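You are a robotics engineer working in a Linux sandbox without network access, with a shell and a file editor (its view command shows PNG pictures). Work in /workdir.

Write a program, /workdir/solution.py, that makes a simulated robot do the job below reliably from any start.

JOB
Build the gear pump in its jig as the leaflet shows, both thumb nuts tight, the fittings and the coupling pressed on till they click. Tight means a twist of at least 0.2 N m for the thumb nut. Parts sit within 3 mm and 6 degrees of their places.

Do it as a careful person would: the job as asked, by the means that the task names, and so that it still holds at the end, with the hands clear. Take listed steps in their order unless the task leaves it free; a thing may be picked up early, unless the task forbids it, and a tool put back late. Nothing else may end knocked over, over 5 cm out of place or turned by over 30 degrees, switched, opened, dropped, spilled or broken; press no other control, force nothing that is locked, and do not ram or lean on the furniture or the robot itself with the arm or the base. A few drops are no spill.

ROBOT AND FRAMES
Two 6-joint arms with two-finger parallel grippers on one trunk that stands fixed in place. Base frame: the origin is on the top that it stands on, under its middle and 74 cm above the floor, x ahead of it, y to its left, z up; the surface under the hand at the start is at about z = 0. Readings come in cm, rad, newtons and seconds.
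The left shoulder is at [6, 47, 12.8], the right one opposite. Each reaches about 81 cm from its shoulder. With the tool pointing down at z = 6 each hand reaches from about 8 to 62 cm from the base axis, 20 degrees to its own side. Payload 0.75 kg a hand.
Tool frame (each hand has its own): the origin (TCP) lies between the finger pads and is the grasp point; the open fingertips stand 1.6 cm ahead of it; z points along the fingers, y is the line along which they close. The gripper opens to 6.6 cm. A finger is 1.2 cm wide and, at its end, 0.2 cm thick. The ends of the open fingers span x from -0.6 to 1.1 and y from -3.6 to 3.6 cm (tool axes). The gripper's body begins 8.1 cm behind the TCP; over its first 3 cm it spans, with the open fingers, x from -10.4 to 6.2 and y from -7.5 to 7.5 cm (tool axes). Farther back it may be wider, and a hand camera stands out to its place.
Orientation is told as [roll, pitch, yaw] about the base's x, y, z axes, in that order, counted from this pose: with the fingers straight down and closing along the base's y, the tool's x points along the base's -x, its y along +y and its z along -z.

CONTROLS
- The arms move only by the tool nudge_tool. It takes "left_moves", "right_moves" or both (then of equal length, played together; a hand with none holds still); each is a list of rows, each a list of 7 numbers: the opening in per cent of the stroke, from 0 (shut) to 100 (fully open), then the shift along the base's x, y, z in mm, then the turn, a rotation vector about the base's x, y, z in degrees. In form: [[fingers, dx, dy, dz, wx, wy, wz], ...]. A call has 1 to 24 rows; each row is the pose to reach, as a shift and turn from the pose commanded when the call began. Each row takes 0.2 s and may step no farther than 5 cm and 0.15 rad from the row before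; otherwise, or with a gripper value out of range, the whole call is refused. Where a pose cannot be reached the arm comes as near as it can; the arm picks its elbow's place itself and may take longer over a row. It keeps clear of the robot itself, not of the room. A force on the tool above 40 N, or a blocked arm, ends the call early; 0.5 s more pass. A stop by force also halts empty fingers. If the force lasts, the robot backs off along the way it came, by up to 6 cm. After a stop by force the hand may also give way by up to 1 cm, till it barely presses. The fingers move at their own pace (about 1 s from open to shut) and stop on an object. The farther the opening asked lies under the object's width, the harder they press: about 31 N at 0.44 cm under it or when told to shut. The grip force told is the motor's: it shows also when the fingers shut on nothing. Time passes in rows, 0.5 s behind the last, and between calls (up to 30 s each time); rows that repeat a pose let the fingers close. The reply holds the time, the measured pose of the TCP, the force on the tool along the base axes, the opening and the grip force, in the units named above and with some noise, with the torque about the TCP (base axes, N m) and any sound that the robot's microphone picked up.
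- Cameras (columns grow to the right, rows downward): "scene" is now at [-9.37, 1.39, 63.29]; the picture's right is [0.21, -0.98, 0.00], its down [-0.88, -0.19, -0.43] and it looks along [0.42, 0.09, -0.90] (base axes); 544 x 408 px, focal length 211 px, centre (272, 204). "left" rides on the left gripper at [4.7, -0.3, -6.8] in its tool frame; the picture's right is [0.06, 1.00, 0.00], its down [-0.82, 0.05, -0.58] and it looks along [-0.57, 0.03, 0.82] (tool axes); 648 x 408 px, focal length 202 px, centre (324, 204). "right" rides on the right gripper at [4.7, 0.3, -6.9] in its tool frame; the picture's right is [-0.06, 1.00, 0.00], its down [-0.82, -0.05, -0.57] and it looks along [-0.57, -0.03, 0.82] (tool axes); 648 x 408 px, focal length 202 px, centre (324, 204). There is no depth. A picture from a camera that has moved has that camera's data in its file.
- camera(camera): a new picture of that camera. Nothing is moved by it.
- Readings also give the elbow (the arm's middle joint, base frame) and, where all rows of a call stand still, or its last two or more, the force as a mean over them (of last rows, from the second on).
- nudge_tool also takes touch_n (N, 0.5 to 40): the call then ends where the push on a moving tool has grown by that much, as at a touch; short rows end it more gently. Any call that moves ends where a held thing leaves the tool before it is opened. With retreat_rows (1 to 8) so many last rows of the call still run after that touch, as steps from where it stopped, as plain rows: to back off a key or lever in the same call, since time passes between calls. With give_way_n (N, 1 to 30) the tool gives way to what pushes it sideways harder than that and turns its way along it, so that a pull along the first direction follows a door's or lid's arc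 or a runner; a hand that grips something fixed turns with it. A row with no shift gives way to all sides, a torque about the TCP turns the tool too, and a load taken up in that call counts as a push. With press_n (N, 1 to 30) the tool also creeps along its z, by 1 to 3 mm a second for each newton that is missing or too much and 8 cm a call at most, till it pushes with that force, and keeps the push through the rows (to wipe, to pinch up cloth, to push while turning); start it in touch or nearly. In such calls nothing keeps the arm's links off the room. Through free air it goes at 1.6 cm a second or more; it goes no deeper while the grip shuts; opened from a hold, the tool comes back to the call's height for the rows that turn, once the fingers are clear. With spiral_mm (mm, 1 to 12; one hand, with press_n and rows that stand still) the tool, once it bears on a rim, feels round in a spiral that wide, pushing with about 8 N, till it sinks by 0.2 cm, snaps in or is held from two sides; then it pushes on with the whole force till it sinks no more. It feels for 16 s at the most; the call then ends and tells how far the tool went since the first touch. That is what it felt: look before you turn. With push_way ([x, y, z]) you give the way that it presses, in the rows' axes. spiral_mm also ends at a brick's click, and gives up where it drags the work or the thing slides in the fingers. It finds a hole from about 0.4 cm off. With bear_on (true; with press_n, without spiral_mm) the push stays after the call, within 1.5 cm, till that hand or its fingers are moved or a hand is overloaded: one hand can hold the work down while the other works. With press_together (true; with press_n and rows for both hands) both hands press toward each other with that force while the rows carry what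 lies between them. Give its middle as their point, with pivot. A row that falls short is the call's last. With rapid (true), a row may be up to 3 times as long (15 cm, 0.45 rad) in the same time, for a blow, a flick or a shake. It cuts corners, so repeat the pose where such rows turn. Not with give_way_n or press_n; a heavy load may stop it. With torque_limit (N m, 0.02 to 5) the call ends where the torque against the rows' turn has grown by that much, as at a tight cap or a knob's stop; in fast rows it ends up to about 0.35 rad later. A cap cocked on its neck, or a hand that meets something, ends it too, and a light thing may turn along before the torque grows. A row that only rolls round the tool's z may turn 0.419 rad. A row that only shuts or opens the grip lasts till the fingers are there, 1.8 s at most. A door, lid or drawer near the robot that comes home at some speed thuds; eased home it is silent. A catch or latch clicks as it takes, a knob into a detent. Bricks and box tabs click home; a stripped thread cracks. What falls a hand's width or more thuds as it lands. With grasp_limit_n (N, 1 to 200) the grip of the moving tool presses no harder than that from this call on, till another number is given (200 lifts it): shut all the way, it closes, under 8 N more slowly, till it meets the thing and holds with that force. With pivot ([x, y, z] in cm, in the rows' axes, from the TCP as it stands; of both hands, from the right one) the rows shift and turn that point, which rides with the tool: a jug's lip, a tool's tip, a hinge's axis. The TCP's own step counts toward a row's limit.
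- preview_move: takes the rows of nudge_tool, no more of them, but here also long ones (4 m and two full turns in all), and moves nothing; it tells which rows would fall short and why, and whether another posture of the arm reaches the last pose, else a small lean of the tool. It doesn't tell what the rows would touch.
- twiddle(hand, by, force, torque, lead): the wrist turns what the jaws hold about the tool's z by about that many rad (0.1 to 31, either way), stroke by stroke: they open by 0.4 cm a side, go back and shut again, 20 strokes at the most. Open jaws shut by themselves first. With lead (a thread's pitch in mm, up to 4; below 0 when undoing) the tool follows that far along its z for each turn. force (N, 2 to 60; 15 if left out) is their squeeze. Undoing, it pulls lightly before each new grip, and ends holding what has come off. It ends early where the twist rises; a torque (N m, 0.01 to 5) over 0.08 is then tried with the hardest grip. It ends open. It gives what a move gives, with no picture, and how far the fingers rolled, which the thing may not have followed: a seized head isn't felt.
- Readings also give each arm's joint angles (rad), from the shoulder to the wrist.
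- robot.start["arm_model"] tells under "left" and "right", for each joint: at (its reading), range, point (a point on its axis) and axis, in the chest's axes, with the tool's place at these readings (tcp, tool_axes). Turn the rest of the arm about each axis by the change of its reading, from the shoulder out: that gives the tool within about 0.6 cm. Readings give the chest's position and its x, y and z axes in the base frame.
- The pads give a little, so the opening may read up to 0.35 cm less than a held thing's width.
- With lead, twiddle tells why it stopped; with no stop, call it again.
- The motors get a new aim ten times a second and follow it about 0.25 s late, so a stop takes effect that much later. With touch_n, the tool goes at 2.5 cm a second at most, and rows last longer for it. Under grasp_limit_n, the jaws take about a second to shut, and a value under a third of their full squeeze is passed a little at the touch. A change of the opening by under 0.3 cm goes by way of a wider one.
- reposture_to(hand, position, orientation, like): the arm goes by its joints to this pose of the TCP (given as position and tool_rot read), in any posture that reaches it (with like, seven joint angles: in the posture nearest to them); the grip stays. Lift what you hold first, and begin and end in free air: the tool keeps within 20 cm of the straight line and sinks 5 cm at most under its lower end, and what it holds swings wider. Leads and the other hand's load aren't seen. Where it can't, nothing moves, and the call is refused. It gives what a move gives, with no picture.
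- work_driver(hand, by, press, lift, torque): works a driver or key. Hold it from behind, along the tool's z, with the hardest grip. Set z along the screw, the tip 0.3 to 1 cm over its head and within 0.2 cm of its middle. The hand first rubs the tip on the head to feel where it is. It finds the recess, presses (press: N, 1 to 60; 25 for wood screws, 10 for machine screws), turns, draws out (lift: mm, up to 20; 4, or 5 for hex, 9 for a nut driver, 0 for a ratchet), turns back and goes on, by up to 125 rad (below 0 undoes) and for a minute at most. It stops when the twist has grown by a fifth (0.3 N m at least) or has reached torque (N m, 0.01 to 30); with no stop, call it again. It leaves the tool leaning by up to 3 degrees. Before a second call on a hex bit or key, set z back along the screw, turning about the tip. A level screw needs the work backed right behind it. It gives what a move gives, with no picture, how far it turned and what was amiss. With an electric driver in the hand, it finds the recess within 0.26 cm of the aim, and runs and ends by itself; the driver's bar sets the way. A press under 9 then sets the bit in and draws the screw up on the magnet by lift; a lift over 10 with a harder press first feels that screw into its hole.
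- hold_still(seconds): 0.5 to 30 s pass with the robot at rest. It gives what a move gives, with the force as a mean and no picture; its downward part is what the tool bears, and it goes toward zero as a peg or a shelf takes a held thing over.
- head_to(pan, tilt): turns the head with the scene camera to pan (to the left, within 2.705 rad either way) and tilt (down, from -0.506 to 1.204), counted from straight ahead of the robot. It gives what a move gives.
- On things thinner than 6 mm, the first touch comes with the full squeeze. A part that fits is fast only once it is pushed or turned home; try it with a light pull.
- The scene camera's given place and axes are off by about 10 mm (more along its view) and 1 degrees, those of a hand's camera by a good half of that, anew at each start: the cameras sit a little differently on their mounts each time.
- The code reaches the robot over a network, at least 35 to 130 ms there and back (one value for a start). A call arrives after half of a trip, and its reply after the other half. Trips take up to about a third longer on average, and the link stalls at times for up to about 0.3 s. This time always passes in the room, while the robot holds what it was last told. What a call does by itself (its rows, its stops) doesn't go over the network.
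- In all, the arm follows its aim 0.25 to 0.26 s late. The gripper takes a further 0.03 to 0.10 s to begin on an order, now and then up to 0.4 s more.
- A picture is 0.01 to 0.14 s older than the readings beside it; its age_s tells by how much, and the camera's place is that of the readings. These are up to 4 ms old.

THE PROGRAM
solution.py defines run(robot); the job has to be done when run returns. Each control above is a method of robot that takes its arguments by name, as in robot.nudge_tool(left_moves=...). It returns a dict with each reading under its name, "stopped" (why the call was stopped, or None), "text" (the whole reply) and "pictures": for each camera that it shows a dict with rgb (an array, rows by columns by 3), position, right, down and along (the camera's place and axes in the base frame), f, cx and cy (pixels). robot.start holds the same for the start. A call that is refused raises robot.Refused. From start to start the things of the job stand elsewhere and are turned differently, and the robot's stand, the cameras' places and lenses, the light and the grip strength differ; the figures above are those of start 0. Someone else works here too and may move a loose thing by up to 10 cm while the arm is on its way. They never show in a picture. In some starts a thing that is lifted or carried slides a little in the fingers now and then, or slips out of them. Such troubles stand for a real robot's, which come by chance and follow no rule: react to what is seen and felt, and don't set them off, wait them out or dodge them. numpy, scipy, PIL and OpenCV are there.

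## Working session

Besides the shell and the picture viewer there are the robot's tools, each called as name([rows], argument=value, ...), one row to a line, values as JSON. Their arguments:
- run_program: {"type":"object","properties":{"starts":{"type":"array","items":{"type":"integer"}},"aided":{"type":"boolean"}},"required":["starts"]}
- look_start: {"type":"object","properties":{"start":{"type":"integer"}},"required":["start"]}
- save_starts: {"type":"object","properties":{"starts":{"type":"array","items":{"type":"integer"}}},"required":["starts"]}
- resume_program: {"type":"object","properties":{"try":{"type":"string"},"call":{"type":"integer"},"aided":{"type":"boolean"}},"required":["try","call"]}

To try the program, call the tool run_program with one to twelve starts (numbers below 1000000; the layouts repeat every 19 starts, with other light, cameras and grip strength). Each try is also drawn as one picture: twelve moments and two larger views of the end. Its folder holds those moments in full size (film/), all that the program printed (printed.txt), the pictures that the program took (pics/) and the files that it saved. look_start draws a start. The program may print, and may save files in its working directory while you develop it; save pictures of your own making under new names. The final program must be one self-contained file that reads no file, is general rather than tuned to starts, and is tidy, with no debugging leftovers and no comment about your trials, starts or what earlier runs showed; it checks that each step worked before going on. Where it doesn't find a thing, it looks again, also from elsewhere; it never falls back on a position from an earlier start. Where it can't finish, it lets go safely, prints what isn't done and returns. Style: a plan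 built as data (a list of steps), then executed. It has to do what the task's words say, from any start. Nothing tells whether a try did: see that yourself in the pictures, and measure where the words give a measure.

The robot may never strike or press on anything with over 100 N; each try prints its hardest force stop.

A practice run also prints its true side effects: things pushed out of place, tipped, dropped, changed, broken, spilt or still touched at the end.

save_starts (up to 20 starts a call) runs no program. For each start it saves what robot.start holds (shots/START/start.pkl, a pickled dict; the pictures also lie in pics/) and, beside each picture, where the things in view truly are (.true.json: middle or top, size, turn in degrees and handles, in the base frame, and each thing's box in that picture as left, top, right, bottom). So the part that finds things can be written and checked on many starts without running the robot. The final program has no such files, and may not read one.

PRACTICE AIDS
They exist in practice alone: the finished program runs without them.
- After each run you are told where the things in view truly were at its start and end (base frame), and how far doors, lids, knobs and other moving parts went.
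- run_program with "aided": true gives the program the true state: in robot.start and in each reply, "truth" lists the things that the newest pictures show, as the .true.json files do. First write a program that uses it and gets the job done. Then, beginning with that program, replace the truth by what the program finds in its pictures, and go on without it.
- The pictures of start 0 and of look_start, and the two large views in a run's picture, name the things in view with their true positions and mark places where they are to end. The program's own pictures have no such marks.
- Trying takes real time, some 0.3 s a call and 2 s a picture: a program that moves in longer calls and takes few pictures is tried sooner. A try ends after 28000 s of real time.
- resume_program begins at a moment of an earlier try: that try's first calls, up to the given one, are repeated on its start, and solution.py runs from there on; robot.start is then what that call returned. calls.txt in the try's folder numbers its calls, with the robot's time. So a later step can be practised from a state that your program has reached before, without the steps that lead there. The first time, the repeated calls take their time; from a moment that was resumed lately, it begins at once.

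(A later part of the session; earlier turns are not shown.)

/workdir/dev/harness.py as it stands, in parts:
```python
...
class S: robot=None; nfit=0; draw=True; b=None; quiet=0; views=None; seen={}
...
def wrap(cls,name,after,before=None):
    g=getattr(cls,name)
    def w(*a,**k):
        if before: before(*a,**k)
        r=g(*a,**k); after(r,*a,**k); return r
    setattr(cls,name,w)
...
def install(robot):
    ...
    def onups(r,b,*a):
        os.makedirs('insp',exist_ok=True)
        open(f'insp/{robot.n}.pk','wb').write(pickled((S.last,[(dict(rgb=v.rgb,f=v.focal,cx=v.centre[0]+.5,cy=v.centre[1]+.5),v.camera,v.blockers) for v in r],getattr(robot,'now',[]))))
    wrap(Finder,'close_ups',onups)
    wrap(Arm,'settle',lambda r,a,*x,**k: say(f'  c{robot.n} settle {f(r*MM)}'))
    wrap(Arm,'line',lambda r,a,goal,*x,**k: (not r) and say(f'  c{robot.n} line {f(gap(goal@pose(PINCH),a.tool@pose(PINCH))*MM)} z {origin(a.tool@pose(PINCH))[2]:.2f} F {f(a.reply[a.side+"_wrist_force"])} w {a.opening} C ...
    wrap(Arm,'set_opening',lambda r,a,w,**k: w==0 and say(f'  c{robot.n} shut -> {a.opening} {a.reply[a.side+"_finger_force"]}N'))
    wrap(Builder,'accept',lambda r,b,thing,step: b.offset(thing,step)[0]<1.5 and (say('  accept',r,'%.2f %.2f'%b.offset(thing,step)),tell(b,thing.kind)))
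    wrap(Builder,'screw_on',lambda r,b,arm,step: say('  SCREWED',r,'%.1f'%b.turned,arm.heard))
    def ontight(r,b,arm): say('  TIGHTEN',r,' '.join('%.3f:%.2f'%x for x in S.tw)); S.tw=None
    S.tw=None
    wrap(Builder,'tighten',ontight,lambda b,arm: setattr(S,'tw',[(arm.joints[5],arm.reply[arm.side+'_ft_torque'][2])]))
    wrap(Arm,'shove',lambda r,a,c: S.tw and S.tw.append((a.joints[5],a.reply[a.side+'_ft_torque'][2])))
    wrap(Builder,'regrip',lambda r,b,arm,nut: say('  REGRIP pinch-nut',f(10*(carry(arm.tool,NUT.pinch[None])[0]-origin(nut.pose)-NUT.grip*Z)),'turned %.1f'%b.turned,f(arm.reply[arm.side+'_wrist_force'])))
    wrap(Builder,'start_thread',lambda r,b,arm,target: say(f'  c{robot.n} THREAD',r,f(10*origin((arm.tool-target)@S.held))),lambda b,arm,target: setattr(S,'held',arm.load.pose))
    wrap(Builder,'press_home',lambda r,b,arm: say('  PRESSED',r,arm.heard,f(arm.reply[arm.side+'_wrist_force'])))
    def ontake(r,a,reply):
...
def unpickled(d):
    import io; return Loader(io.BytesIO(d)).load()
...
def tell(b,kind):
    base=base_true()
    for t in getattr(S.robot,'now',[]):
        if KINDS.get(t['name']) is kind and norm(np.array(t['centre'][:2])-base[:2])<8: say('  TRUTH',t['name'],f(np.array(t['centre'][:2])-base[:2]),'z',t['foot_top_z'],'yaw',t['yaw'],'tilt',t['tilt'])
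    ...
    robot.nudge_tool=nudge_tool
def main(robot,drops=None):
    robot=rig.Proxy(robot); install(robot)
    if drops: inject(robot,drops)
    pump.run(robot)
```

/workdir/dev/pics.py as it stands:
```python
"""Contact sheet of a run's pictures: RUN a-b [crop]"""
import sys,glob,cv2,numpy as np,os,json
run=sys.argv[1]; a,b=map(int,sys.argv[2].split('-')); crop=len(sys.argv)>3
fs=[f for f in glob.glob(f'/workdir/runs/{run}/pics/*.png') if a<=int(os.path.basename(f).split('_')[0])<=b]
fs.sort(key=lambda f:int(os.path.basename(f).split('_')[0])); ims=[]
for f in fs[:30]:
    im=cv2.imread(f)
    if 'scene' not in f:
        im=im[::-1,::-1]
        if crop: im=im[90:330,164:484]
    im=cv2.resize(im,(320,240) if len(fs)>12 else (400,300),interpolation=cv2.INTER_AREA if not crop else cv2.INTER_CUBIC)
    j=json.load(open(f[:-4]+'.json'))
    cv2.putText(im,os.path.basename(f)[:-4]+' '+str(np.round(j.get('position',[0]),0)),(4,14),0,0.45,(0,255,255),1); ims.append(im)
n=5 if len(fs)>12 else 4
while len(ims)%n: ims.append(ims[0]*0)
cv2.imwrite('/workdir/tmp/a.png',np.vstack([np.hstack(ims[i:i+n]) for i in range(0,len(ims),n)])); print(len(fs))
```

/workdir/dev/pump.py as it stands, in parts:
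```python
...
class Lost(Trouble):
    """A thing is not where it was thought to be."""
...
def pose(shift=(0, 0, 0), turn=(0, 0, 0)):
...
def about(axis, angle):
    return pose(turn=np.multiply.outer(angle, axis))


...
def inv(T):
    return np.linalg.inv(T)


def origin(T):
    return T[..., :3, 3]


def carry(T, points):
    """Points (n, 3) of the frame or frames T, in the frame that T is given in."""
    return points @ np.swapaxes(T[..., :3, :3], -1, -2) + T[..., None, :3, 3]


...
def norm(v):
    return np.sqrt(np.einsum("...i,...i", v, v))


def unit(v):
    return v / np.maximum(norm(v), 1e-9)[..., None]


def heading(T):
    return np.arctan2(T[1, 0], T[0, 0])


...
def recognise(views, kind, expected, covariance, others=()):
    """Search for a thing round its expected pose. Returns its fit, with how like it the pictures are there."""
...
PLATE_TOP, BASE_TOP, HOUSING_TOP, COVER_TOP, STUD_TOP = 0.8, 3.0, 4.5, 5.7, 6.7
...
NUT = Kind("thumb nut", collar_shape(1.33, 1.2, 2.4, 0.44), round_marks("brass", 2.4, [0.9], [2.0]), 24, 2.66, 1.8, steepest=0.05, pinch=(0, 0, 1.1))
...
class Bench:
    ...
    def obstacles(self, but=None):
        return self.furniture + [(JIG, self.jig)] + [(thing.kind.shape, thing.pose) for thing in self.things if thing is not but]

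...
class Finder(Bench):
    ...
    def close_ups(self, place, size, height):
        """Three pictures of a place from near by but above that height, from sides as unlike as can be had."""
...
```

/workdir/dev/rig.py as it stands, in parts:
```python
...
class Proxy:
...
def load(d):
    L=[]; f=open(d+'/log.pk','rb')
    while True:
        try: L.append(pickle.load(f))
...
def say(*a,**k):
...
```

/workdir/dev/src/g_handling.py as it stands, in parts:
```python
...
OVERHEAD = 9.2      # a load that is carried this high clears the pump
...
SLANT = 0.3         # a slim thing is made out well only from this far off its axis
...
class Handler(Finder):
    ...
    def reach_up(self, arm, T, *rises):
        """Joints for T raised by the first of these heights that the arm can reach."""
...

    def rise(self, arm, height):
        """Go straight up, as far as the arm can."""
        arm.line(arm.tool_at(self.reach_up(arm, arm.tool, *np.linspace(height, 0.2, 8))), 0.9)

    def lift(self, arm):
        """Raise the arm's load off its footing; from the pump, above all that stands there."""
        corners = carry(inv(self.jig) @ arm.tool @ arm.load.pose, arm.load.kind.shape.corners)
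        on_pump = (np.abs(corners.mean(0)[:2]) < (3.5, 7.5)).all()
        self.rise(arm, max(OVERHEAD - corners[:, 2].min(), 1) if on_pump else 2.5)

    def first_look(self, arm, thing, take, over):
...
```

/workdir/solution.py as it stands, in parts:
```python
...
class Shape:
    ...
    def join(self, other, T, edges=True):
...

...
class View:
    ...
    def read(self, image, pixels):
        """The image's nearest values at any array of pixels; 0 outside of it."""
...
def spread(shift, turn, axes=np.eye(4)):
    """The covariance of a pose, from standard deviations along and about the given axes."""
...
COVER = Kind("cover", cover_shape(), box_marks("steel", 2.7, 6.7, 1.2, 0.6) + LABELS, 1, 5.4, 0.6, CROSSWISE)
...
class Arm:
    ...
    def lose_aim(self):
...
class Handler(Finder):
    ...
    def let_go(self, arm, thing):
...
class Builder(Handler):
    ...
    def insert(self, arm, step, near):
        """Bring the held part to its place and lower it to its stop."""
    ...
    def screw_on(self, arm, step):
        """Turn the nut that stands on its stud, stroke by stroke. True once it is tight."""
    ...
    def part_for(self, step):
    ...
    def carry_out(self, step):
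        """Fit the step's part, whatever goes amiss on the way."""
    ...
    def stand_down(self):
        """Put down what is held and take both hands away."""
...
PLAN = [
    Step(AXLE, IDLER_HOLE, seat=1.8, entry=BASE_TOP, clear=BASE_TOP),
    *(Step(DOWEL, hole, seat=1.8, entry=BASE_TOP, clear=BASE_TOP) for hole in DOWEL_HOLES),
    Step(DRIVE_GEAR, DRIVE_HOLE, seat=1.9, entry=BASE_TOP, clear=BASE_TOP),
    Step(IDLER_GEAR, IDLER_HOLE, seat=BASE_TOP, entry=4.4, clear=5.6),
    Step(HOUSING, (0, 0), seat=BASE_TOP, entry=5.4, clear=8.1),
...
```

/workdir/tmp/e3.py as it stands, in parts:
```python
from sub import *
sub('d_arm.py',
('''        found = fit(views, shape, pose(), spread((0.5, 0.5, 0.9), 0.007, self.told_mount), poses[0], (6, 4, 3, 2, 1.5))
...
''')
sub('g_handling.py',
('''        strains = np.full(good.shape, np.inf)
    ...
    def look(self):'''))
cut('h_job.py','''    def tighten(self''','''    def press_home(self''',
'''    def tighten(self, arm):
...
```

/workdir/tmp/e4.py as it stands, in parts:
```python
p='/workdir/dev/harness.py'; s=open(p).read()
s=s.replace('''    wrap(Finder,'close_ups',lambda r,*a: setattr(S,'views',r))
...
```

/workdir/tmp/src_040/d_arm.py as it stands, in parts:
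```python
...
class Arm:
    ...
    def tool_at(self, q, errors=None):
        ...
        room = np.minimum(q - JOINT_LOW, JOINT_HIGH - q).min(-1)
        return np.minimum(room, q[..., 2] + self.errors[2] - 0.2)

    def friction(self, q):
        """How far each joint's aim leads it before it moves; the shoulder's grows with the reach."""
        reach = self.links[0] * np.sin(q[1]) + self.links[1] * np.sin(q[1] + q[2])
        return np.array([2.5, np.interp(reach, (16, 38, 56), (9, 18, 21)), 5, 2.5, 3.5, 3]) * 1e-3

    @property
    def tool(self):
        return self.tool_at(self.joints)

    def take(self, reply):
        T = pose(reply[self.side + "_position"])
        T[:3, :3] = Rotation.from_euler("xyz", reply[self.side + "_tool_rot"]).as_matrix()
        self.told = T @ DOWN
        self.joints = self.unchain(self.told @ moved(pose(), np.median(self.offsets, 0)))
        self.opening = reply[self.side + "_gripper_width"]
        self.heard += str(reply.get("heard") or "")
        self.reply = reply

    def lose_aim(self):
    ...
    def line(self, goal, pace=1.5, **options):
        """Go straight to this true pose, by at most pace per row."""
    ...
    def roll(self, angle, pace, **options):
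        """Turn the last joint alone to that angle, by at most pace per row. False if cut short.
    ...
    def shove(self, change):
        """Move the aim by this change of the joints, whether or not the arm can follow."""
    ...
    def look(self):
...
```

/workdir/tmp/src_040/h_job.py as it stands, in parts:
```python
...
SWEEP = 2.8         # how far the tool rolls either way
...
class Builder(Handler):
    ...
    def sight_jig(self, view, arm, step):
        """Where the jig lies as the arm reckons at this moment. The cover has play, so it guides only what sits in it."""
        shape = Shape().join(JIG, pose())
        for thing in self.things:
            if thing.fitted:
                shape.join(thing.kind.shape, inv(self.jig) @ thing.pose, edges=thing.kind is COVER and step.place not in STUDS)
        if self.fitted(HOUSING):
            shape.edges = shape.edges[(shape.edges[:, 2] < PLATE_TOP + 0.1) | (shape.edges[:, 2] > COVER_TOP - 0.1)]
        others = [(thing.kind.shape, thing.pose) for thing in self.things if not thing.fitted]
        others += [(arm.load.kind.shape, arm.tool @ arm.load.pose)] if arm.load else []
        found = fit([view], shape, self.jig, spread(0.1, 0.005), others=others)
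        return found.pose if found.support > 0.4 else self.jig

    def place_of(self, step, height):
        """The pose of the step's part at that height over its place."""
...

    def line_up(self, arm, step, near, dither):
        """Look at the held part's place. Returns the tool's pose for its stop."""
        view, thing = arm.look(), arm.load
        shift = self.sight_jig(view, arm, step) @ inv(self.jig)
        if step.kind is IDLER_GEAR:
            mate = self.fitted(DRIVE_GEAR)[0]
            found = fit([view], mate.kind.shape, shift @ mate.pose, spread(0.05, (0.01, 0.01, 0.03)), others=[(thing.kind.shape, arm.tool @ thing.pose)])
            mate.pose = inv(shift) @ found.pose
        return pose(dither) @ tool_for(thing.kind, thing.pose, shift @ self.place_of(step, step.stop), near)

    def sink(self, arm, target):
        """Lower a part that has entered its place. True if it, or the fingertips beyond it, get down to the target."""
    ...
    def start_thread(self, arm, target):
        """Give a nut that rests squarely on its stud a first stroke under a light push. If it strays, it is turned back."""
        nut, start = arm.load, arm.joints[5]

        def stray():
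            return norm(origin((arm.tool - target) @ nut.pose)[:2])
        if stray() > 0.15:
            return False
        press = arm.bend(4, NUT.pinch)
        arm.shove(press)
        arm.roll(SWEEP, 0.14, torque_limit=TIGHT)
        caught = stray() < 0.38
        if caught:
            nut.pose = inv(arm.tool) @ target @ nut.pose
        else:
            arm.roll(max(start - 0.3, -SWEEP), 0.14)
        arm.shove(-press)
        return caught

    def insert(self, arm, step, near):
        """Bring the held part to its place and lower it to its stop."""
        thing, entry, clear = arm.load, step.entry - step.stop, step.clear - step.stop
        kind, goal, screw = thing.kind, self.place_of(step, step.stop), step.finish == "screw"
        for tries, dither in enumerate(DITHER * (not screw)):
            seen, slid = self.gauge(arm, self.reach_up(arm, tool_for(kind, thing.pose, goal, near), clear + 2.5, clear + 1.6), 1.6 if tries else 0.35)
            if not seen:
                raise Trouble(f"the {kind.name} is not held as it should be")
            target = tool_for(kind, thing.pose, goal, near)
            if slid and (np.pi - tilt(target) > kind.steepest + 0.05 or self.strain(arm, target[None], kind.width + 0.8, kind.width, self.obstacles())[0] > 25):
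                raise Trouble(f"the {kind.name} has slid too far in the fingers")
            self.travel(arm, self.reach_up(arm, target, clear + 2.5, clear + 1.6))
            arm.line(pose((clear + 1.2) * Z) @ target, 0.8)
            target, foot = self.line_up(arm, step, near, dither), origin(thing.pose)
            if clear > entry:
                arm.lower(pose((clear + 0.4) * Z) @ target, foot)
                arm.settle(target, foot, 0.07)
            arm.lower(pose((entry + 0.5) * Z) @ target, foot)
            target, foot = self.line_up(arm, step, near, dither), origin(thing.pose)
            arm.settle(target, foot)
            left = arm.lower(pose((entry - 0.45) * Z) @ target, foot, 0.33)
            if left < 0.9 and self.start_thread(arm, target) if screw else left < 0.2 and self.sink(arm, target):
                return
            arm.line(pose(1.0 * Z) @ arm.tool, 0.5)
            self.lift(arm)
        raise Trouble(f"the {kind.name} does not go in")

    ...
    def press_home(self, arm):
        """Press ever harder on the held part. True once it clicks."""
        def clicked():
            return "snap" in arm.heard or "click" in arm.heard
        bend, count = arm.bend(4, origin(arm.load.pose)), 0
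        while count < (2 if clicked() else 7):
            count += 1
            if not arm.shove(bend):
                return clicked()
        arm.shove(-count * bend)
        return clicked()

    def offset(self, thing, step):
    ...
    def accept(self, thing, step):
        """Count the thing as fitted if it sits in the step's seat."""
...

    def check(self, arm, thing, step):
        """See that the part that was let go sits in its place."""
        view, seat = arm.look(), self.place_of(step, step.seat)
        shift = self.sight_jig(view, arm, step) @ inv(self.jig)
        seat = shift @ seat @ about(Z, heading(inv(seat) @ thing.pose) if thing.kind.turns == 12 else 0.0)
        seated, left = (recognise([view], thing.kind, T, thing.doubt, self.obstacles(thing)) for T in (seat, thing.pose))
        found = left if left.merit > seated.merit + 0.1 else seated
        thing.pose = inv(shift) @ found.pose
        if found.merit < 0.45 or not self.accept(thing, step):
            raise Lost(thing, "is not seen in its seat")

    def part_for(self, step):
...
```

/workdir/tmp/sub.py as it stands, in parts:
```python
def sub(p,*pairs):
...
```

```bash
cd /workdir && cat dev/pack.py; grep -hE "hold .*leans (29|30|31) (29|30|31)" runs/0[23]*/dbg.txt runs/040*/dbg.txt 2>/dev/null | grep -E "dowel|axle|fitting" | cut -c1-110 | head -12; grep -E "^==" runs/040_start97/dbg.txt | head -5; grep -E "^==" runs/040_start88/dbg.txt | head -5; awk '/^== .* 2 dowel/,/^== .* 3 drive/' runs/040_start97/dbg.txt | cut -c1-220
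```

```text
"""solution.py = pump + logging in one file. Optional argument: a dict of drops by layout."""
import sys
src={n:open(f'/workdir/dev/{n}.py').read().replace("sys.path.insert(0,'/workdir/dev')","pass") for n in ('pump','rig','harness')}
drops=sys.argv[1] if len(sys.argv)>1 else None
open('/workdir/solution.py','w').write(f'''import sys, types
SOURCES = {src!r}
for name, text in SOURCES.items():
    sys.modules[name] = types.ModuleType(name)
    exec(compile(text, "/workdir/dev/" + name + ".py", "exec"), sys.modules[name].__dict__)
def run(robot):
    sys.modules["harness"].main(robot{f", {drops}.get(sys.modules['rig'].start_no())" if drops else ""})
''')
  hold idler axle [-1.2 -6.0 0.0] -> [26.3 2.6 1.8] right 14.1 leans 30 30 yaws 75 -14
  hold dowel [22.8 21.0 0.5] -> [38.0 -9.7 1.8] left 5.7 leans 30 30 yaws -105 106
  hold dowel [22.8 21.1 0.5] -> [38.0 -9.7 1.8] left 5.8 leans 30 30 yaws -105 106
  hold dowel [26.5 25.5 0.5] -> [38.7 -9.6 1.8] left 6.1 leans 30 30 yaws -105 105
  hold dowel [26.3 25.7 0.4] -> [38.7 -9.6 1.8] left 6.3 leans 30 30 yaws -105 105
  hold idler axle [5.0 -3.5 0.0] -> [36.7 -7.5 1.8] right 17.0 leans 30 30 yaws 150 -60
  hold dowel [17.9 22.5 0.4] -> [38.0 -10.0 1.8] left 5.8 leans 30 30 yaws -17 105
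  hold dowel [17.8 22.6 0.3] -> [38.0 -10.0 1.8] left 6.1 leans 30 30 yaws -17 105
  hold dowel [17.8 22.5 0.4] -> [37.8 -10.1 1.8] left 5.7 leans 30 30 yaws -17 105
  hold dowel [17.6 22.5 0.4] -> [37.8 -10.1 1.8] left 5.7 leans 30 30 yaws -17 105
== c63 0 idler axle t 130 cpu 46 16:14
== c96 1 dowel t 197 cpu 47 16:15
== c129 2 dowel t 238 cpu 49 16:15
== c169 3 drive gear t 284 cpu 50 16:16
== c201 4 idler gear t 325 cpu 53 16:17
== c65 0 idler axle t 146 cpu 46 16:13
== c98 1 dowel t 210 cpu 48 16:14
== c129 2 dowel t 252 cpu 50 16:15
== c164 3 drive gear t 296 cpu 51 16:16
== c217 4 idler gear t 357 cpu 55 16:17
== c129 2 dowel t 238 cpu 49 16:15
  hold dowel [23.6 20.6 0.5] -> [38.4 -9.8 1.8] left 5.3 leans 22 22 yaws 134 -75
  #36 c131 measure dowel [-0.9 2.2 -0.1 -0.0 -0.0 -0.0] n36 merit 1.27 err [-1.6 0.6 -0.4] tilt 0/0
  hold dowel [23.5 20.9 0.5] -> [38.4 -9.8 1.8] left 5.4 leans 22 22 yaws 134 -75
  #37 c134 measure dowel [-0.1 0.1 -0.1 -0.0 -0.0 -0.0] n11 merit 1.49 err [-1.8 0.7 -0.5] tilt 0/0
  c136 settle [-0.2 -0.6 -4.6 0.1 -0.1 0.1]
  c138 lower [-0.0 0.0 -1.4 0.0 0.5 -0.0] z 2.91 F [-0.6 -0.4 2.8] w 2.58
  c139 shut -> 0.7 20.0N
  #38 c147 GAUGE dowel firm [-0.1 -0.1 0.2 0.2 -0.2 0.4] merits 0.48 0.53 0.58 before err [-0.2 -0.3 -0.7] tilt 0/0 after err [-0.2 -0.3 -0.9] tilt 1/0
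  #39 c150 fit jig [-0.1 0.1 0.1 0.2 0.1 -0.0] sup 0.98 n133
  c152 lower [-1.7 0.9 -1.8 1.2 0.3 -0.0] z 3.31 F [-5.4 10.3 -0.4] w 0.7
  #40 c153 fit jig [-0.2 0.2 -0.1 0.2 0.1 -0.0] sup 0.97 n138
  c156 settle [-0.8 0.2 -16.5 -1.1 0.1 -0.3]
  c162 lower [-0.4 0.2 -6.9 2.1 0.3 0.1] z 1.83 F [-13.7 22.9 -2.5] w 0.7
  c166 lower [0.2 -0.8 1.3 0.1 0.1 0.0] z 1.75 F [-4.6 7.5 3.1] w 0.7
  #41 c169 fit jig [-0.0 0.2 0.1 0.2 0.3 -0.1] sup 0.97 n185
  #42 c169 check dowel [-0.1 -0.1 -0.0 -0.0 0.2 0.0] n39 merit 1.47 err [-0.8 0.0 -0.1] tilt 1/0
  #43 c169 check dowel [0.1 1.3 0.2 -0.7 0.2 0.0] n38 merit 1.47 err [-0.9 0.4 -0.4] tilt 2/0
  accept True 0.00 0.00
  TRUTH dowel [1.7 -3.9] z [1.8, 5.4] yaw 75.0 tilt 0
  TRUTH dowel [1.6 3.9] z [1.8, 5.4] yaw -60.0 tilt 0
== c169 3 drive gear t 284 cpu 50 16:16
```

```bash
cd /workdir && for f in $(grep -lE "hold dowel.*leans 30 30" runs/0*/dbg.txt); do echo "#### $f"; awk '/^== .* 2 dowel/,/^== .* 3 drive/' $f | grep -vE "fit jig|TRUTH" | cut -c1-170; done | head -90
```

```text
#### runs/026_start11/dbg.txt
== c116 2 dowel t 211 cpu 29 03:53
  hold dowel [22.8 21.0 0.5] -> [38.0 -9.7 1.8] left 5.7 leans 30 30 yaws -105 106
  #40 c118 measure dowel [0.4 0.8 -0.2 -0.0 -0.0 0.0] n37 merit 1.43 err [-3.4 -0.6 -0.2] tilt 0/0
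  hold dowel [22.8 21.1 0.5] -> [38.0 -9.7 1.8] left 5.8 leans 30 30 yaws -105 106
  #41 c121 measure dowel [0.2 0.2 -0.3 0.0 0.0 0.0] n36 merit 1.42 err [-3.2 -0.4 -0.4] tilt 0/0
  c122 settle [-0.8 -0.3 -7.5 -0.2 -0.0 0.3]
  c123 lower [0.8 0.9 -0.0 -0.5 -0.2 0.3] z 3.06 F [0.4 -3.7 4.5] w 2.59
  c124 shut -> 0.66 33.1N
  #42 c129 measure_held dowel [0.5 -1.7 -0.2 -0.1 -0.1 0.0] n36 merit 1.18 err [0.3 -0.1 -0.3] tilt 0/1
  #43 c129 measure_held dowel [0.7 -2.2 -0.4 -0.6 -0.3 -0.0] n35 merit 1.21 err [0.4 -0.5 -0.5] tilt 1/1
  c131 lower [1.3 1.2 -1.1 0.2 -0.3 0.2] z 3.34 F [-4.7 5.6 1.1] w 0.66
  #45 c132 measure_held dowel [0.1 -0.3 -0.2 -0.1 -0.2 -0.1] n35 merit 1.20 err [0.2 -0.9 -0.9] tilt 0/0
  #46 c132 measure_held dowel [0.3 -0.8 -0.5 -0.3 -0.4 -0.0] n35 merit 1.22 err [0.3 -1.3 -1.2] tilt 0/0
  c133 settle [0.3 0.1 -14.6 -0.0 -0.0 -0.1]
  c136 lower [0.8 -0.2 -1.9 -0.2 -0.2 0.3] z 2.27 F [3.9 -5.1 4.6] w 0.66
  c142 lower [1.0 -2.6 1.3 -0.7 0.1 0.1] z 1.69 F [6.5 -9.5 12.6] w 0.66
  #49 c145 check dowel [-0.0 0.1 -0.4 0.0 -0.3 -0.0] n36 merit 1.14 err [0.1 0.0 -0.7] tilt 0/0
  #50 c145 check dowel [-0.5 0.8 -1.0 -0.2 -0.8 0.0] n35 merit 1.17 err [0.7 -2.1 -2.1] tilt 1/0
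  accept True 0.00 0.00
== c145 3 drive gear t 250 cpu 33 03:54
#### runs/026_start12/dbg.txt
== c129 2 dowel t 229 cpu 31 03:53
  hold dowel [26.5 25.5 0.5] -> [38.7 -9.6 1.8] left 6.1 leans 30 30 yaws -105 105
  #46 c131 measure dowel [-2.0 1.9 -0.7 0.0 0.0 -0.0] n37 merit 1.46 err [-1.5 0.8 -0.7] tilt 0/0
  hold dowel [26.3 25.7 0.4] -> [38.7 -9.6 1.8] left 6.3 leans 30 30 yaws -105 105
  #47 c134 measure dowel [0.1 0.4 0.2 -0.0 0.0 0.0] n37 merit 1.44 err [-1.4 1.2 -0.6] tilt 0/0
  c136 settle [0.2 -1.0 -5.1 -0.1 -0.1 -0.4]
  c137 lower [-0.1 0.6 0.4 0.1 0.3 0.5] z 3.09 F [-0.4 0.1 3.9] w 2.6
  c138 shut -> 0.69 32.8N
  #48 c143 measure_held dowel [0.6 -1.6 0.2 0.2 0.0 0.3] n35 merit 1.16 err [-0.3 -1.2 0.1] tilt 0/0
  #49 c143 measure_held dowel [0.9 -2.4 -0.5 1.3 0.2 0.3] n34 merit 1.19 err [0.0 -2.3 -0.6] tilt 1/0
  c144 lower [-1.3 0.1 0.3 0.5 -0.0 -0.1] z 3.57 F [12.8 -20.0 0.6] w 0.69
  #51 c145 measure_held dowel [0.2 -0.3 -0.2 0.1 -0.1 -0.1] n35 merit 1.21 err [0.0 -1.7 -0.5] tilt 1/0
  #52 c145 measure_held dowel [0.4 -0.8 -0.8 1.2 0.0 0.0] n34 merit 1.26 err [0.3 -2.5 -1.1] tilt 2/0
  c147 settle [-0.4 0.0 -16.7 0.1 0.8 -0.3]
  c152 lower [-0.2 -1.3 -0.4 -0.2 -0.6 0.2] z 2.56 F [0.3 0.6 3.2] w 0.69
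  c154 lower [0.1 0.0 0.8 0.2 0.2 0.2] z 1.78 F [-5.7 8.5 2.6] w 0.69
  #55 c157 check dowel [-0.1 -0.2 -1.0 0.1 -0.1 -0.0] n36 merit 1.09 err [-0.4 -0.5 -0.8] tilt 0/0
  #56 c157 check dowel [0.1 0.1 -1.1 -0.1 0.0 -0.0] n37 merit 1.12 err [-0.1 -1.2 -1.4] tilt 0/0
  accept True 0.00 0.00
== c157 3 drive gear t 269 cpu 34 03:54
#### runs/030_start75/dbg.txt
== c145 2 dowel t 252 cpu 51 08:11
  hold dowel [17.9 22.5 0.4] -> [38.0 -10.0 1.8] left 5.8 leans 30 30 yaws -17 105
  #37 c148 measure dowel [-0.7 0.2 -0.7 -0.0 0.0 -0.0] n34 merit 1.50 err [-2.0 -0.6 -2.0] tilt 1/0
  hold dowel [17.8 22.6 0.3] -> [38.0 -10.0 1.8] left 6.1 leans 30 30 yaws -17 105
  #38 c151 measure dowel [-0.5 0.0 -0.1 -0.0 0.0 0.1] n34 merit 1.48 err [-2.4 -0.6 -2.1] tilt 1/0
  c153 settle [0.2 -0.9 -5.4 0.4 -0.5 -0.1]
  c155 lower [0.2 0.7 -0.5 -0.1 0.7 0.2] z 2.84 F [-0.9 3.1 3.4] w 2.57
  c156 shut -> 0.68 33.0N
  #39 c163 GAUGE dowel firm [-0.3 0.1 -0.1 -0.3 0.4 -0.0] merits 0.75 0.73 0.71 before err [0.5 -0.9 -1.5] tilt 0/0 after err [0.6 -1.2 -1.2] tilt 0/0
  c168 lower [-0.0 -0.2 -1.1 -0.3 -0.3 0.0] z 3.32 F [-6.7 8.9 1.0] w 0.68
  c169 settle [0.4 0.1 -16.0 0.3 0.2 0.0]
  c175 lower [0.3 -1.4 -2.8 -0.5 0.1 0.1] z 2.21 F [-4.7 7.7 3.7] w 0.68
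  c180 lower [0.6 -0.2 1.1 0.5 -0.3 0.1] z 1.70 F [1.7 -2.2 9.9] w 0.68
  #43 c183 check dowel [0.7 -1.1 0.5 0.6 -0.2 -0.0] n38 merit 1.18 err [-0.1 -0.3 -0.0] tilt 1/0
  #44 c183 check dowel [-0.0 -0.8 0.1 0.4 -0.3 -0.0] n36 merit 1.18 err [0.2 -1.6 -0.9] tilt 1/0
  accept True 0.00 0.00
== c183 3 drive gear t 300 cpu 55 08:12
#### runs/036_start94/dbg.txt
== c131 2 dowel t 239 cpu 46 14:44
  hold dowel [17.8 22.5 0.4] -> [37.8 -10.1 1.8] left 5.7 leans 30 30 yaws -17 105
  #36 c134 measure dowel [-2.3 0.7 -0.2 -0.0 0.0 0.0] n36 merit 1.49 err [-2.2 -0.4 -1.2] tilt 0/0
  hold dowel [17.6 22.5 0.4] -> [37.8 -10.1 1.8] left 5.7 leans 30 30 yaws -17 105
  #37 c137 measure dowel [-0.0 0.1 0.2 -0.0 0.0 0.0] n36 merit 1.46 err [-2.2 -0.3 -1.0] tilt 0/0
  c138 settle [0.2 0.6 -6.9 -0.1 -0.1 0.1]
  c139 lower [0.2 0.4 0.1 -0.3 -0.3 -0.1] z 3.01 F [-0.4 -0.9 4.8] w 2.58
  c140 shut -> 0.7 26.5N
  #38 c147 GAUGE dowel firm [-0.1 0.1 0.5 -0.0 -0.1 -0.0] merits 0.77 0.72 0.76 before err [0.2 -1.3 0.2] tilt 0/0 after err [0.4 -1.6 -0.1] tilt 0/0
  c150 lower [-0.8 1.4 -5.0 1.1 0.4 -0.1] z 2.98 F [1.4 -1.5 3.1] w 0.7
  c154 settle [-0.2 1.1 -7.5 -0.3 -0.1 -0.1]
  c154 lower [0.2 -1.1 -0.0 0.3 0.1 0.1] z 2.53 F [5.3 -11.5 2.8] w 0.7
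  c157 lower [-0.6 1.0 6.3 0.8 0.4 -0.3] z 2.26 F [-6.2 13.3 -2.2] w 0.7
  #42 c160 check dowel [-0.2 0.2 -0.6 -0.1 -0.1 -0.0] n36 merit 1.16 err [0.5 -0.2 -0.6] tilt 1/0
  #43 c160 check dowel [-0.5 2.4 -3.3 -1.2 -0.4 -0.0] n39 merit 1.10 err [-0.0 1.5 1.3] tilt 0/0
  accept True 0.00 0.00
== c160 3 drive gear t 275 cpu 47 14:45
```

```bash
cd /workdir/tmp && cat > e.py <<'EOF'
from sub import *
sub('d_arm.py',
('''    def take(self, reply):
''','''    @property
    def clicked(self):
        return "snap" in self.heard or "click" in self.heard

    def take(self, reply):
'''))
sub('g_handling.py',
('''        """Raise the arm's load off its footing; from the pump, above all that stands there."""
        corners = carry(inv(self.jig) @ arm.tool @ arm.load.pose, arm.load.kind.shape.corners)
        on_pump = (np.abs(corners.mean(0)[:2]) < (3.5, 7.5)).all()
        self.rise(arm, max(OVERHEAD - corners[:, 2].min(), 1) if on_pump else 2.5)
''','''        """Raise the arm's load off its footing; from the pump, gently and above all that stands there.

        A nut catches on its stud at a touch and would lift the pump, so it is first turned back.
        """
        def corners():
            return carry(inv(self.jig) @ arm.tool @ arm.load.pose, arm.load.kind.shape.corners)
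        on_pump = (np.abs(corners().mean(0)[:2]) < (3.5, 7.5)).all()
        if on_pump and corners()[:, 2].min() < OVERHEAD:
            if arm.load.kind is NUT:
                arm.roll(arm.joints[5] - 0.45, 0.14)
            self.rise(arm, 1.0, 0.5)
        self.rise(arm, max(OVERHEAD - corners()[:, 2].min(), 1) if on_pump else 2.5)
'''),
('''    def rise(self, arm, height):
        """Go straight up, as far as the arm can."""
        arm.line(arm.tool_at(self.reach_up(arm, arm.tool, *np.linspace(height, 0.2, 8))), 0.9)
''','''    def rise(self, arm, height, pace=0.9):
        """Go straight up, as far as the arm can."""
        arm.line(arm.tool_at(self.reach_up(arm, arm.tool, *np.linspace(height, 0.2, 8))), pace)
'''))
sub('h_job.py',
('''            arm.roll(max(start - 0.3, -SWEEP), 0.14)
''','''            arm.roll(start, 0.14)
'''),
('''            if left < 0.9 and self.start_thread(arm, target) if screw else left < 0.2 and self.sink(arm, target):
                return
            arm.line(pose(1.0 * Z) @ arm.tool, 0.5)
            self.lift(arm)
''','''            entered = left < 0.9 and self.start_thread(arm, target) if screw else left < 0.2 and self.sink(arm, target)
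            if entered or arm.clicked:
                return
            self.lift(arm)
'''),
('''        def clicked():
            return "snap" in arm.heard or "click" in arm.heard
        bend, count = arm.bend(4, origin(arm.load.pose)), 0
        while count < (2 if clicked() else 7):
            count += 1
            if not arm.shove(bend):
                return clicked()
        arm.shove(-count * bend)
        return clicked()
''','''        bend, count = arm.bend(4, origin(arm.load.pose)), 0
        while count < (2 if arm.clicked else 7):
            count += 1
            if not arm.shove(bend):
                return arm.clicked
        arm.shove(-count * bend)
        return arm.clicked
'''),
('''    def check(self, arm, thing, step):
        """See that the part that was let go sits in its place."""
        view, seat = arm.look(), self.place_of(step, step.seat)
        shift = self.sight_jig(view, arm, step) @ inv(self.jig)
        seat = shift @ seat @ about(Z, heading(inv(seat) @ thing.pose) if thing.kind.turns == 12 else 0.0)
        seated, left = (recognise([view], thing.kind, T, thing.doubt, self.obstacles(thing)) for T in (seat, thing.pose))
        found = left if left.merit > seated.merit + 0.1 else seated
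        thing.pose = inv(shift) @ found.pose
        if found.merit < 0.45 or not self.accept(thing, step):
            raise Lost(thing, "is not seen in its seat")
''','''    def seen_seated(self, views, arm, thing, step):
        """Count the thing as fitted if these views show it clearly in the step's seat."""
        for view in views:
            view.camera = self.jig @ inv(self.sight_jig(view, arm, step)) @ view.camera
        seated, left = (recognise(views, thing.kind, T, thing.doubt, self.obstacles(thing)) for T in (self.seat_of(thing, step), thing.pose))
        found = left if left.merit > seated.merit + 0.1 else seated
        thing.pose = found.pose
        return found.merit + found.support > 1.2 and self.accept(thing, step)

    def check(self, arm, thing, step):
        """See that the part that was let go sits in its place. From straight above, an empty hole looks like a pin."""
        view, place = arm.look(), origin(self.place_of(step, step.seat)) + thing.kind.middle
        end_on = thing.kind.slim and norm(unit(origin(view.camera) - place)[:2]) < SLANT
        if end_on or not self.seen_seated([view], arm, thing, step):
            if not self.seen_seated(self.close_ups(place, thing.kind.radius + 1, STUD_TOP) or [view], arm, thing, step):
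                raise Lost(thing, "is not seen in its seat")
'''),
('''        if thing.fitted:
            seat = self.place_of(step, step.seat)
            thing.pose = seat @ about(Z, heading(inv(seat) @ thing.pose) if thing.kind.turns == 12 else 0.0)
        return thing.fitted
''','''        if thing.fitted:
            thing.pose = self.seat_of(thing, step)
        return thing.fitted
'''),
('''    def line_up(self, arm, step, near, dither):
''','''    def seat_of(self, thing, step):
        """The pose of the thing in the step's seat; a gear keeps its turn."""
        seat = self.place_of(step, step.seat)
        return seat @ about(Z, heading(inv(seat) @ thing.pose) if thing.kind.turns == 12 else 0.0)

    def line_up(self, arm, step, near, dither):
'''))
EOF
../py e.py && cd .. && ./py dev/build.py && ./py dev/calls.py 041_start109 640-730; ./py dev/calls.py 041_start106 150-330
```

```text
640: 1.0 1.0 1.4 1.0 1.4 1.4 2.9 [697_right] 1.9 [699_right] 1.4 [701_right] 1.6 1.3 [704_right] 1.4 1.0 [707_right] 1.1 1.0 
660: 1.4 1.0 1.0 1.0 1.0 1.0 1.0 1.0 1.2 1.6 [721_right] 4.1 REP 5.6 1.7 [726_right] 1.6 1.0 [729_right] 1.5 
680: 1.0 1.0 1.4 1.4 1.4 5.2 [737_right] 2.4 [739_right] 1.4 [741_right] 1.5 1.2 [744_right] 1.5 [746_right] 1.1 1.0 1.0 1.4 
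700: 1.0 1.0 1.0 1.0 1.0 1.0 1.0 1.2 1.6 [761_right] 4.2 [763_right] 1.7 1.2 [766_right] 1.3 1.0 1.5 1.3 1.5 
720: 3.0 [773_right] 1.6 [775_right] 1.7 [777_right] 1.7 1.2 [780_right] 1.4 [782_right]

150: [177_left] 1.4 1.4 [180_left] 1.0 1.0 1.0 1.0 1.1 1.0 
160: 1.0 0.9 1.4 2.0 2.0 [193_left] 1.4 [195_left] 1.8 [197_left] 2.9 1.3 [201_left] 1.5 [203_left] 1.1 1.0 1.0 0.9 1.0 
180: 1.4 1.0 1.0 1.2 1.6 [214_left] 5.7 0.8 [218_left] 1.8 1.0 [221_left] 4.9 [223_left] 5.4 4.0 [227_left] 1.8 [229_left] 15.8 
200: 4.2 [233_left] 2.2 [235_left] 2.8 [237_left] 2.4 [239_left] 4.2 [241_left] 2.5 [243_left] 6.8 [246_left] 3.5 [248_left] 2.5 [250_left] 12.7 3.2 
220: [254_left] 1.8 [256_left] 1.6 [258_left] 2.4 [260_left] 2.6 [262_left] 2.6 [264_left] 2.4 [266_left] 3.6 [268_left] 1.9 [270_left] 3.8 [273_left] 5.4 
240: 0.8 5.4 3.6 [278_right] 1.3 [280_right] 3.9 [282_right] 2.8 [285_right] 2.7 [287_right] 3.2 [289_right] 3.9 HEA [292_scene] 21.6 [294_left] 4.6 
260: [297_left] 4.0 [299_left] 10.7 4.6 [302_right] 3.8 [304_right] 4.4 [307_right] 35.4 2.0 [311_right] 5.4 1.4 [314_right] 2.4 [316_right] 33.2 5.4 
280: 1.4 [321_left] 2.2 [323_left] 3.2 [325_left] 33.2 [328_left] 1.7 1.0 [331_left] 2.0 1.0 1.4 1.0 1.5 1.4 5.4 1.2 [340_left] 
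300: 1.4 [342_left] 1.4 [344_left] 1.9 1.4 0.9 1.0 1.0 1.0 1.0 1.2 1.8 11.0 5.4 1.6 [358_right] 1.4 1.0 [361_right] 
320: 1.8 0.9 1.0 1.8 1.4 4.8 [368_right] 1.2 [370_right] 1.4 [372_right]
```

```bash
cd /workdir && ./py dev/pics.py 041_start106 214-385 && cp tmp/a.png tmp/b.png; ./py - <<'EOF'
import glob,os,cv2,numpy as np,json
no=lambda f:int(os.path.basename(f).split('_')[0])
fs=[f for f in sorted(glob.glob('/workdir/runs/041_start106/pics/*.png'),key=no) if no(f) in (218,221,223,227,229,294,297,299,321,323,325,328,331,340,344,358,361,368,372,375)]
ims=[]
for f in fs:
    im=cv2.resize(cv2.imread(f)[::-1,::-1][40:400,84:564],(320,240),interpolation=cv2.INTER_AREA); j=json.load(open(f[:-4]+'.json'))
    cv2.putText(im,os.path.basename(f)[:-4]+' '+str(np.round(j['position'],0)),(4,14),0,0.45,(0,255,255),1); ims.append(im)
while len(ims)%5: ims.append(ims[0]*0)
cv2.imwrite('/workdir/tmp/a.png',np.vstack([np.hstack(ims[i:i+5]) for i in range(0,len(ims),5)]))
EOF
```

```text
55
```

View /workdir/tmp/a.png

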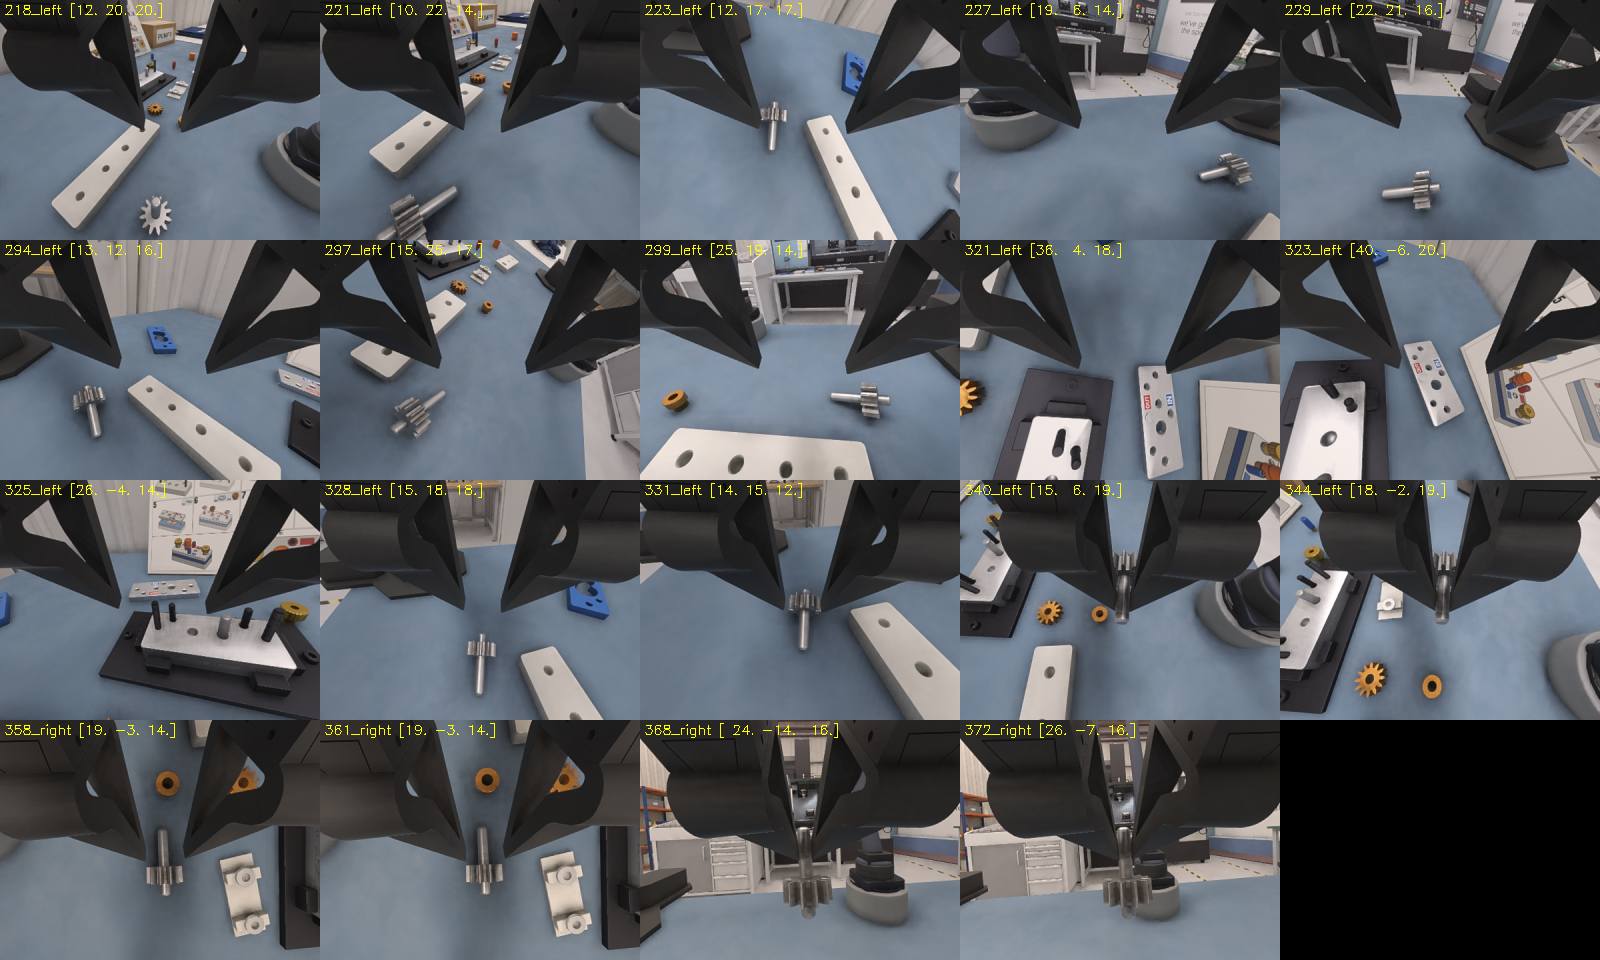

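save_starts(starts=[110])

```text
shots/110: start.pkl, pics/000_scene.true.json, pics/000_right.true.json, pics/000_left.true.json
```

```bash
cd /workdir && time ./py dev/replay.py 041_start110 2>&1 | tail -45 | cut -c1-170
```

```text
  #12 c34 fit jig [2.4 -1.4 -0.7 0.1 0.1 0.4] sup 0.93 n345
  #13 c36 fit jig [1.1 2.7 -1.2 -0.1 -0.4 0.0] sup 0.98 n383
  #14 c39 fit jig [-1.9 -0.6 -0.5 0.3 0.7 -0.0] sup 0.95 n342
  #15 c41 fit jig [0.9 0.6 0.9 -0.1 0.1 -0.0] sup 0.98 n365
  #16 c44 fit jig [2.2 0.7 -1.3 0.1 -0.2 0.2] sup 0.93 n290
  #17 c46 fit jig [0.6 0.1 0.1 0.0 -0.3 -0.1] sup 0.94 n342
  #18 c46 fit fingers [3.7 -3.5 -10.0 0.1 -0.0 -0.4] sup 0.92 n848
  #19 c84 fit jig [7.7 6.3 -9.5 -0.3 -1.1 0.7] sup 0.99 n371
  c84 stands leaflet [55.0 -8.4 -0.1] merit 1.13 true ?
  c84 stands carton [65.0 -50.6 0.2] merit 0.90 true ?
  c84 stands housing [35.2 18.9 -0.0] merit 1.37 err [2.5 0.3 -0.6] tilt 0/0
  c84 stands shaft block [25.6 13.0 -0.0] merit 1.44 err [2.5 0.5 -0.2] tilt 0/0
  c84 stands fitting block [26.1 -28.6 -0.0] merit 1.57 true ?
  c84 stands cover [47.2 25.0 0.0] merit 1.31 err [3.2 0.3 0.4] tilt 0/0
  c84 stands ribbed rest [20.1 -10.1 -0.1] merit 1.33 true ?
  c84 stands thumb nut [13.1 -5.9 -0.0] merit 1.32 err [1.1 1.2 -0.2] tilt 0/0
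  c84 stands thumb nut [43.6 -20.3 0.0] merit 1.31 err [0.8 -1.0 0.4] tilt 0/0
  c84 stands coupling [38.7 -34.3 0.0] merit 1.43 err [0.6 -1.8 0.3] tilt 0/0
  c84 stands bush [32.4 -32.9 -0.0] merit 1.40 err [0.7 -1.2 -0.1] tilt 0/0
  c84 stands idler gear [45.0 -7.9 0.0] merit 0.80 err [1.6 -0.9 0.3] tilt 0/0
  c84 stands inlet fitting [48.5 -18.2 0.1] merit 1.25 err [1.6 -1.2 0.1] tilt 0/0
  c84 stands outlet fitting [9.7 -26.8 -0.0] merit 1.24 err [-0.1 0.6 -1.0] tilt 0/0
  c84 stands dowel [26.4 15.4 0.5] merit 1.31 err [2.6 0.1 -0.3] tilt 0/0
  c84 stands dowel [27.6 19.2 0.4] merit 1.31 err [2.0 1.0 -0.6] tilt 0/0
  c84 stands washer [19.3 -12.5 1.1] merit 0.99 err [1.5 0.8 -1.1] tilt 0/0
  c84 stands washer [20.8 -7.5 1.2] merit 0.96 err [1.2 0.5 -0.6] tilt 0/0
  c84 stands drive gear [46.2 -1.1 -0.0] merit 1.06 err [2.1 -0.8 -0.1] tilt 0/0
  c84 stands idler axle [48.9 6.1 -0.0] merit 1.24 err [2.7 -0.9 -0.3] tilt 0/0
left errors [-1.4 -0.3 -0.6 3.7 -0.5 -1.7 -0.1 -0.1 0.4 0.3 0.4 -0.1 0.3 -0.6 -0.8 0.1 -0.1 -0.0] mount [4.3 -5.1 -1.2 -0.1 -0.2 -0.1]
    [-0.3 0.0 -0.3 -0.0 0.1 -0.0] [36.7 -4.7 17.0]
    [2.7 -2.6 -1.5 -0.5 -0.3 -0.4] [18.2 12.6 14.0]
    [-0.2 -0.5 0.1 0.0 -0.0 0.1] [34.8 19.6 13.0]
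    [0.9 0.1 -0.5 -0.2 -0.0 -0.2] [17.6 -3.0 15.4]
    [-0.1 0.1 -0.0 0.2 -0.4 -0.0] [36.7 6.2 16.9]
    [-0.2 0.3 0.4 0.0 0.1 -0.1] [21.9 5.6 18.5]
    [-0.2 -0.3 -0.5 -0.2 -0.0 0.2] [42.7 17.1 13.9]
right errors [-0.3 0.3 -0.4 -0.2 1.0 0.4 0.1 0.1 1.1 -0.0 -0.3 -0.0 0.4 0.1 -1.1 0.0 0.0 0.0] mount [-3.8 3.7 9.9 -0.1 0.0 0.4]
    [-0.5 -0.3 0.6 0.2 -0.1 -0.1] [41.2 -4.1 19.5]
    [-0.1 -0.2 -0.1 0.0 0.1 0.2] [20.0 -15.0 22.4]
    [-0.1 1.1 -0.9 -0.0 -0.4 0.1] [43.4 -30.7 15.4]
    [-0.7 0.0 -0.5 0.2 0.4 -0.1] [45.0 -23.5 18.1]
    [0.2 0.2 0.6 -0.0 0.1 -0.0] [25.7 -13.4 21.6]
    [1.7 0.6 -1.2 0.1 -0.1 0.2] [19.5 -19.9 15.0]
    [0.3 0.1 -0.1 0.0 -0.2 -0.1] [30.4 -28.3 17.8]
[36.7 -6.0 0.0]
real	0m47.218s
user	0m39.474s
sys	0m4.979s
```

```bash
cd /workdir && cat > dev/packx.py <<'EOF'
"""solution.py = pump + logging + a test body from a file."""
import sys
src={n:open(f'/workdir/dev/{n}.py').read().replace("sys.path.insert(0,'/workdir/dev')","pass") for n in ('pump','rig','harness')}
open('/workdir/solution.py','w').write(f'''import sys, types
SOURCES = {src!r}
for name, text in SOURCES.items():
    sys.modules[name] = types.ModuleType(name)
    exec(compile(text, "/workdir/dev/" + name + ".py", "exec"), sys.modules[name].__dict__)
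from harness import *
'''+open(sys.argv[1]).read())
EOF
./py - <<'EOF'
s=open('/workdir/dev/harness.py').read()
s=s.replace("""    wrap(Builder,'screw_on',""","""    wrap(Builder,'seen_seated',lambda r,b,views,arm,thing,step: say('  SEATED',thing.kind.name,r,len(views),'views',' '.join('%.2f+%.2f'%(x.merit,x.support) for x in S.fits[-2:])))
    wrap(Builder,'screw_on',""",1)
s=s.replace("""def main(robot,drops=None):""","""def both_checks():
    \"\"\"Always take the close-ups as well.\"\"\"
    g=Builder.seen_seated
    def w(b,views,arm,thing,step):
        r=g(b,views,arm,thing,step)
        if len(views)==1: thing.fitted=r=False
        return r
    Builder.seen_seated=w
def main(robot,drops=None):""",1)
open('/workdir/dev/harness.py','w').write(s)
EOF
cat > tmp/testA.py <<'EOF'
def run(robot):
    robot=rig.Proxy(robot); install(robot); both_checks()
    b=S.b=unpickled(open('/workdir/tmp/rp/041_start110.pk','rb').read()); S.base=np.array([36.5,-6,3.8])
    for step in PLAN[:10]:
        t=b.part_for(step); t.fitted=True; t.pose=b.place_of(step,step.seat)
    for a in b.arms: a.take(robot.start); a.lose_aim()
    arm=b.arms[1]; arm.grip=0; step=PLAN[10]
    nut=min([t for t in b.things if t.kind is NUT],key=lambda t:-t.pose[0,3]); b.things.remove(nut); arm.load=nut
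    nut.pose=inv(arm.tool)@b.place_of(step,step.entry); nut.doubt=spread(0.1,0.02)
    b.fast,b.turned,b.setbacks,b.headroom=False,0.0,0,1.2
    near=arm.tool
    b.lift(arm); arm.look(); tell(b,NUT); tell(b,COVER)
    b.insert(arm,step,near)
    b.fast=b.screw_on(arm,step); b.let_go(arm,nut); b.check(arm,nut,step)
    for step in PLAN[12:13]+PLAN[14:]: b.carry_out(step)
    b.stand_down()
EOF
./py dev/packx.py tmp/testA.py
```

```text
(no output)
```

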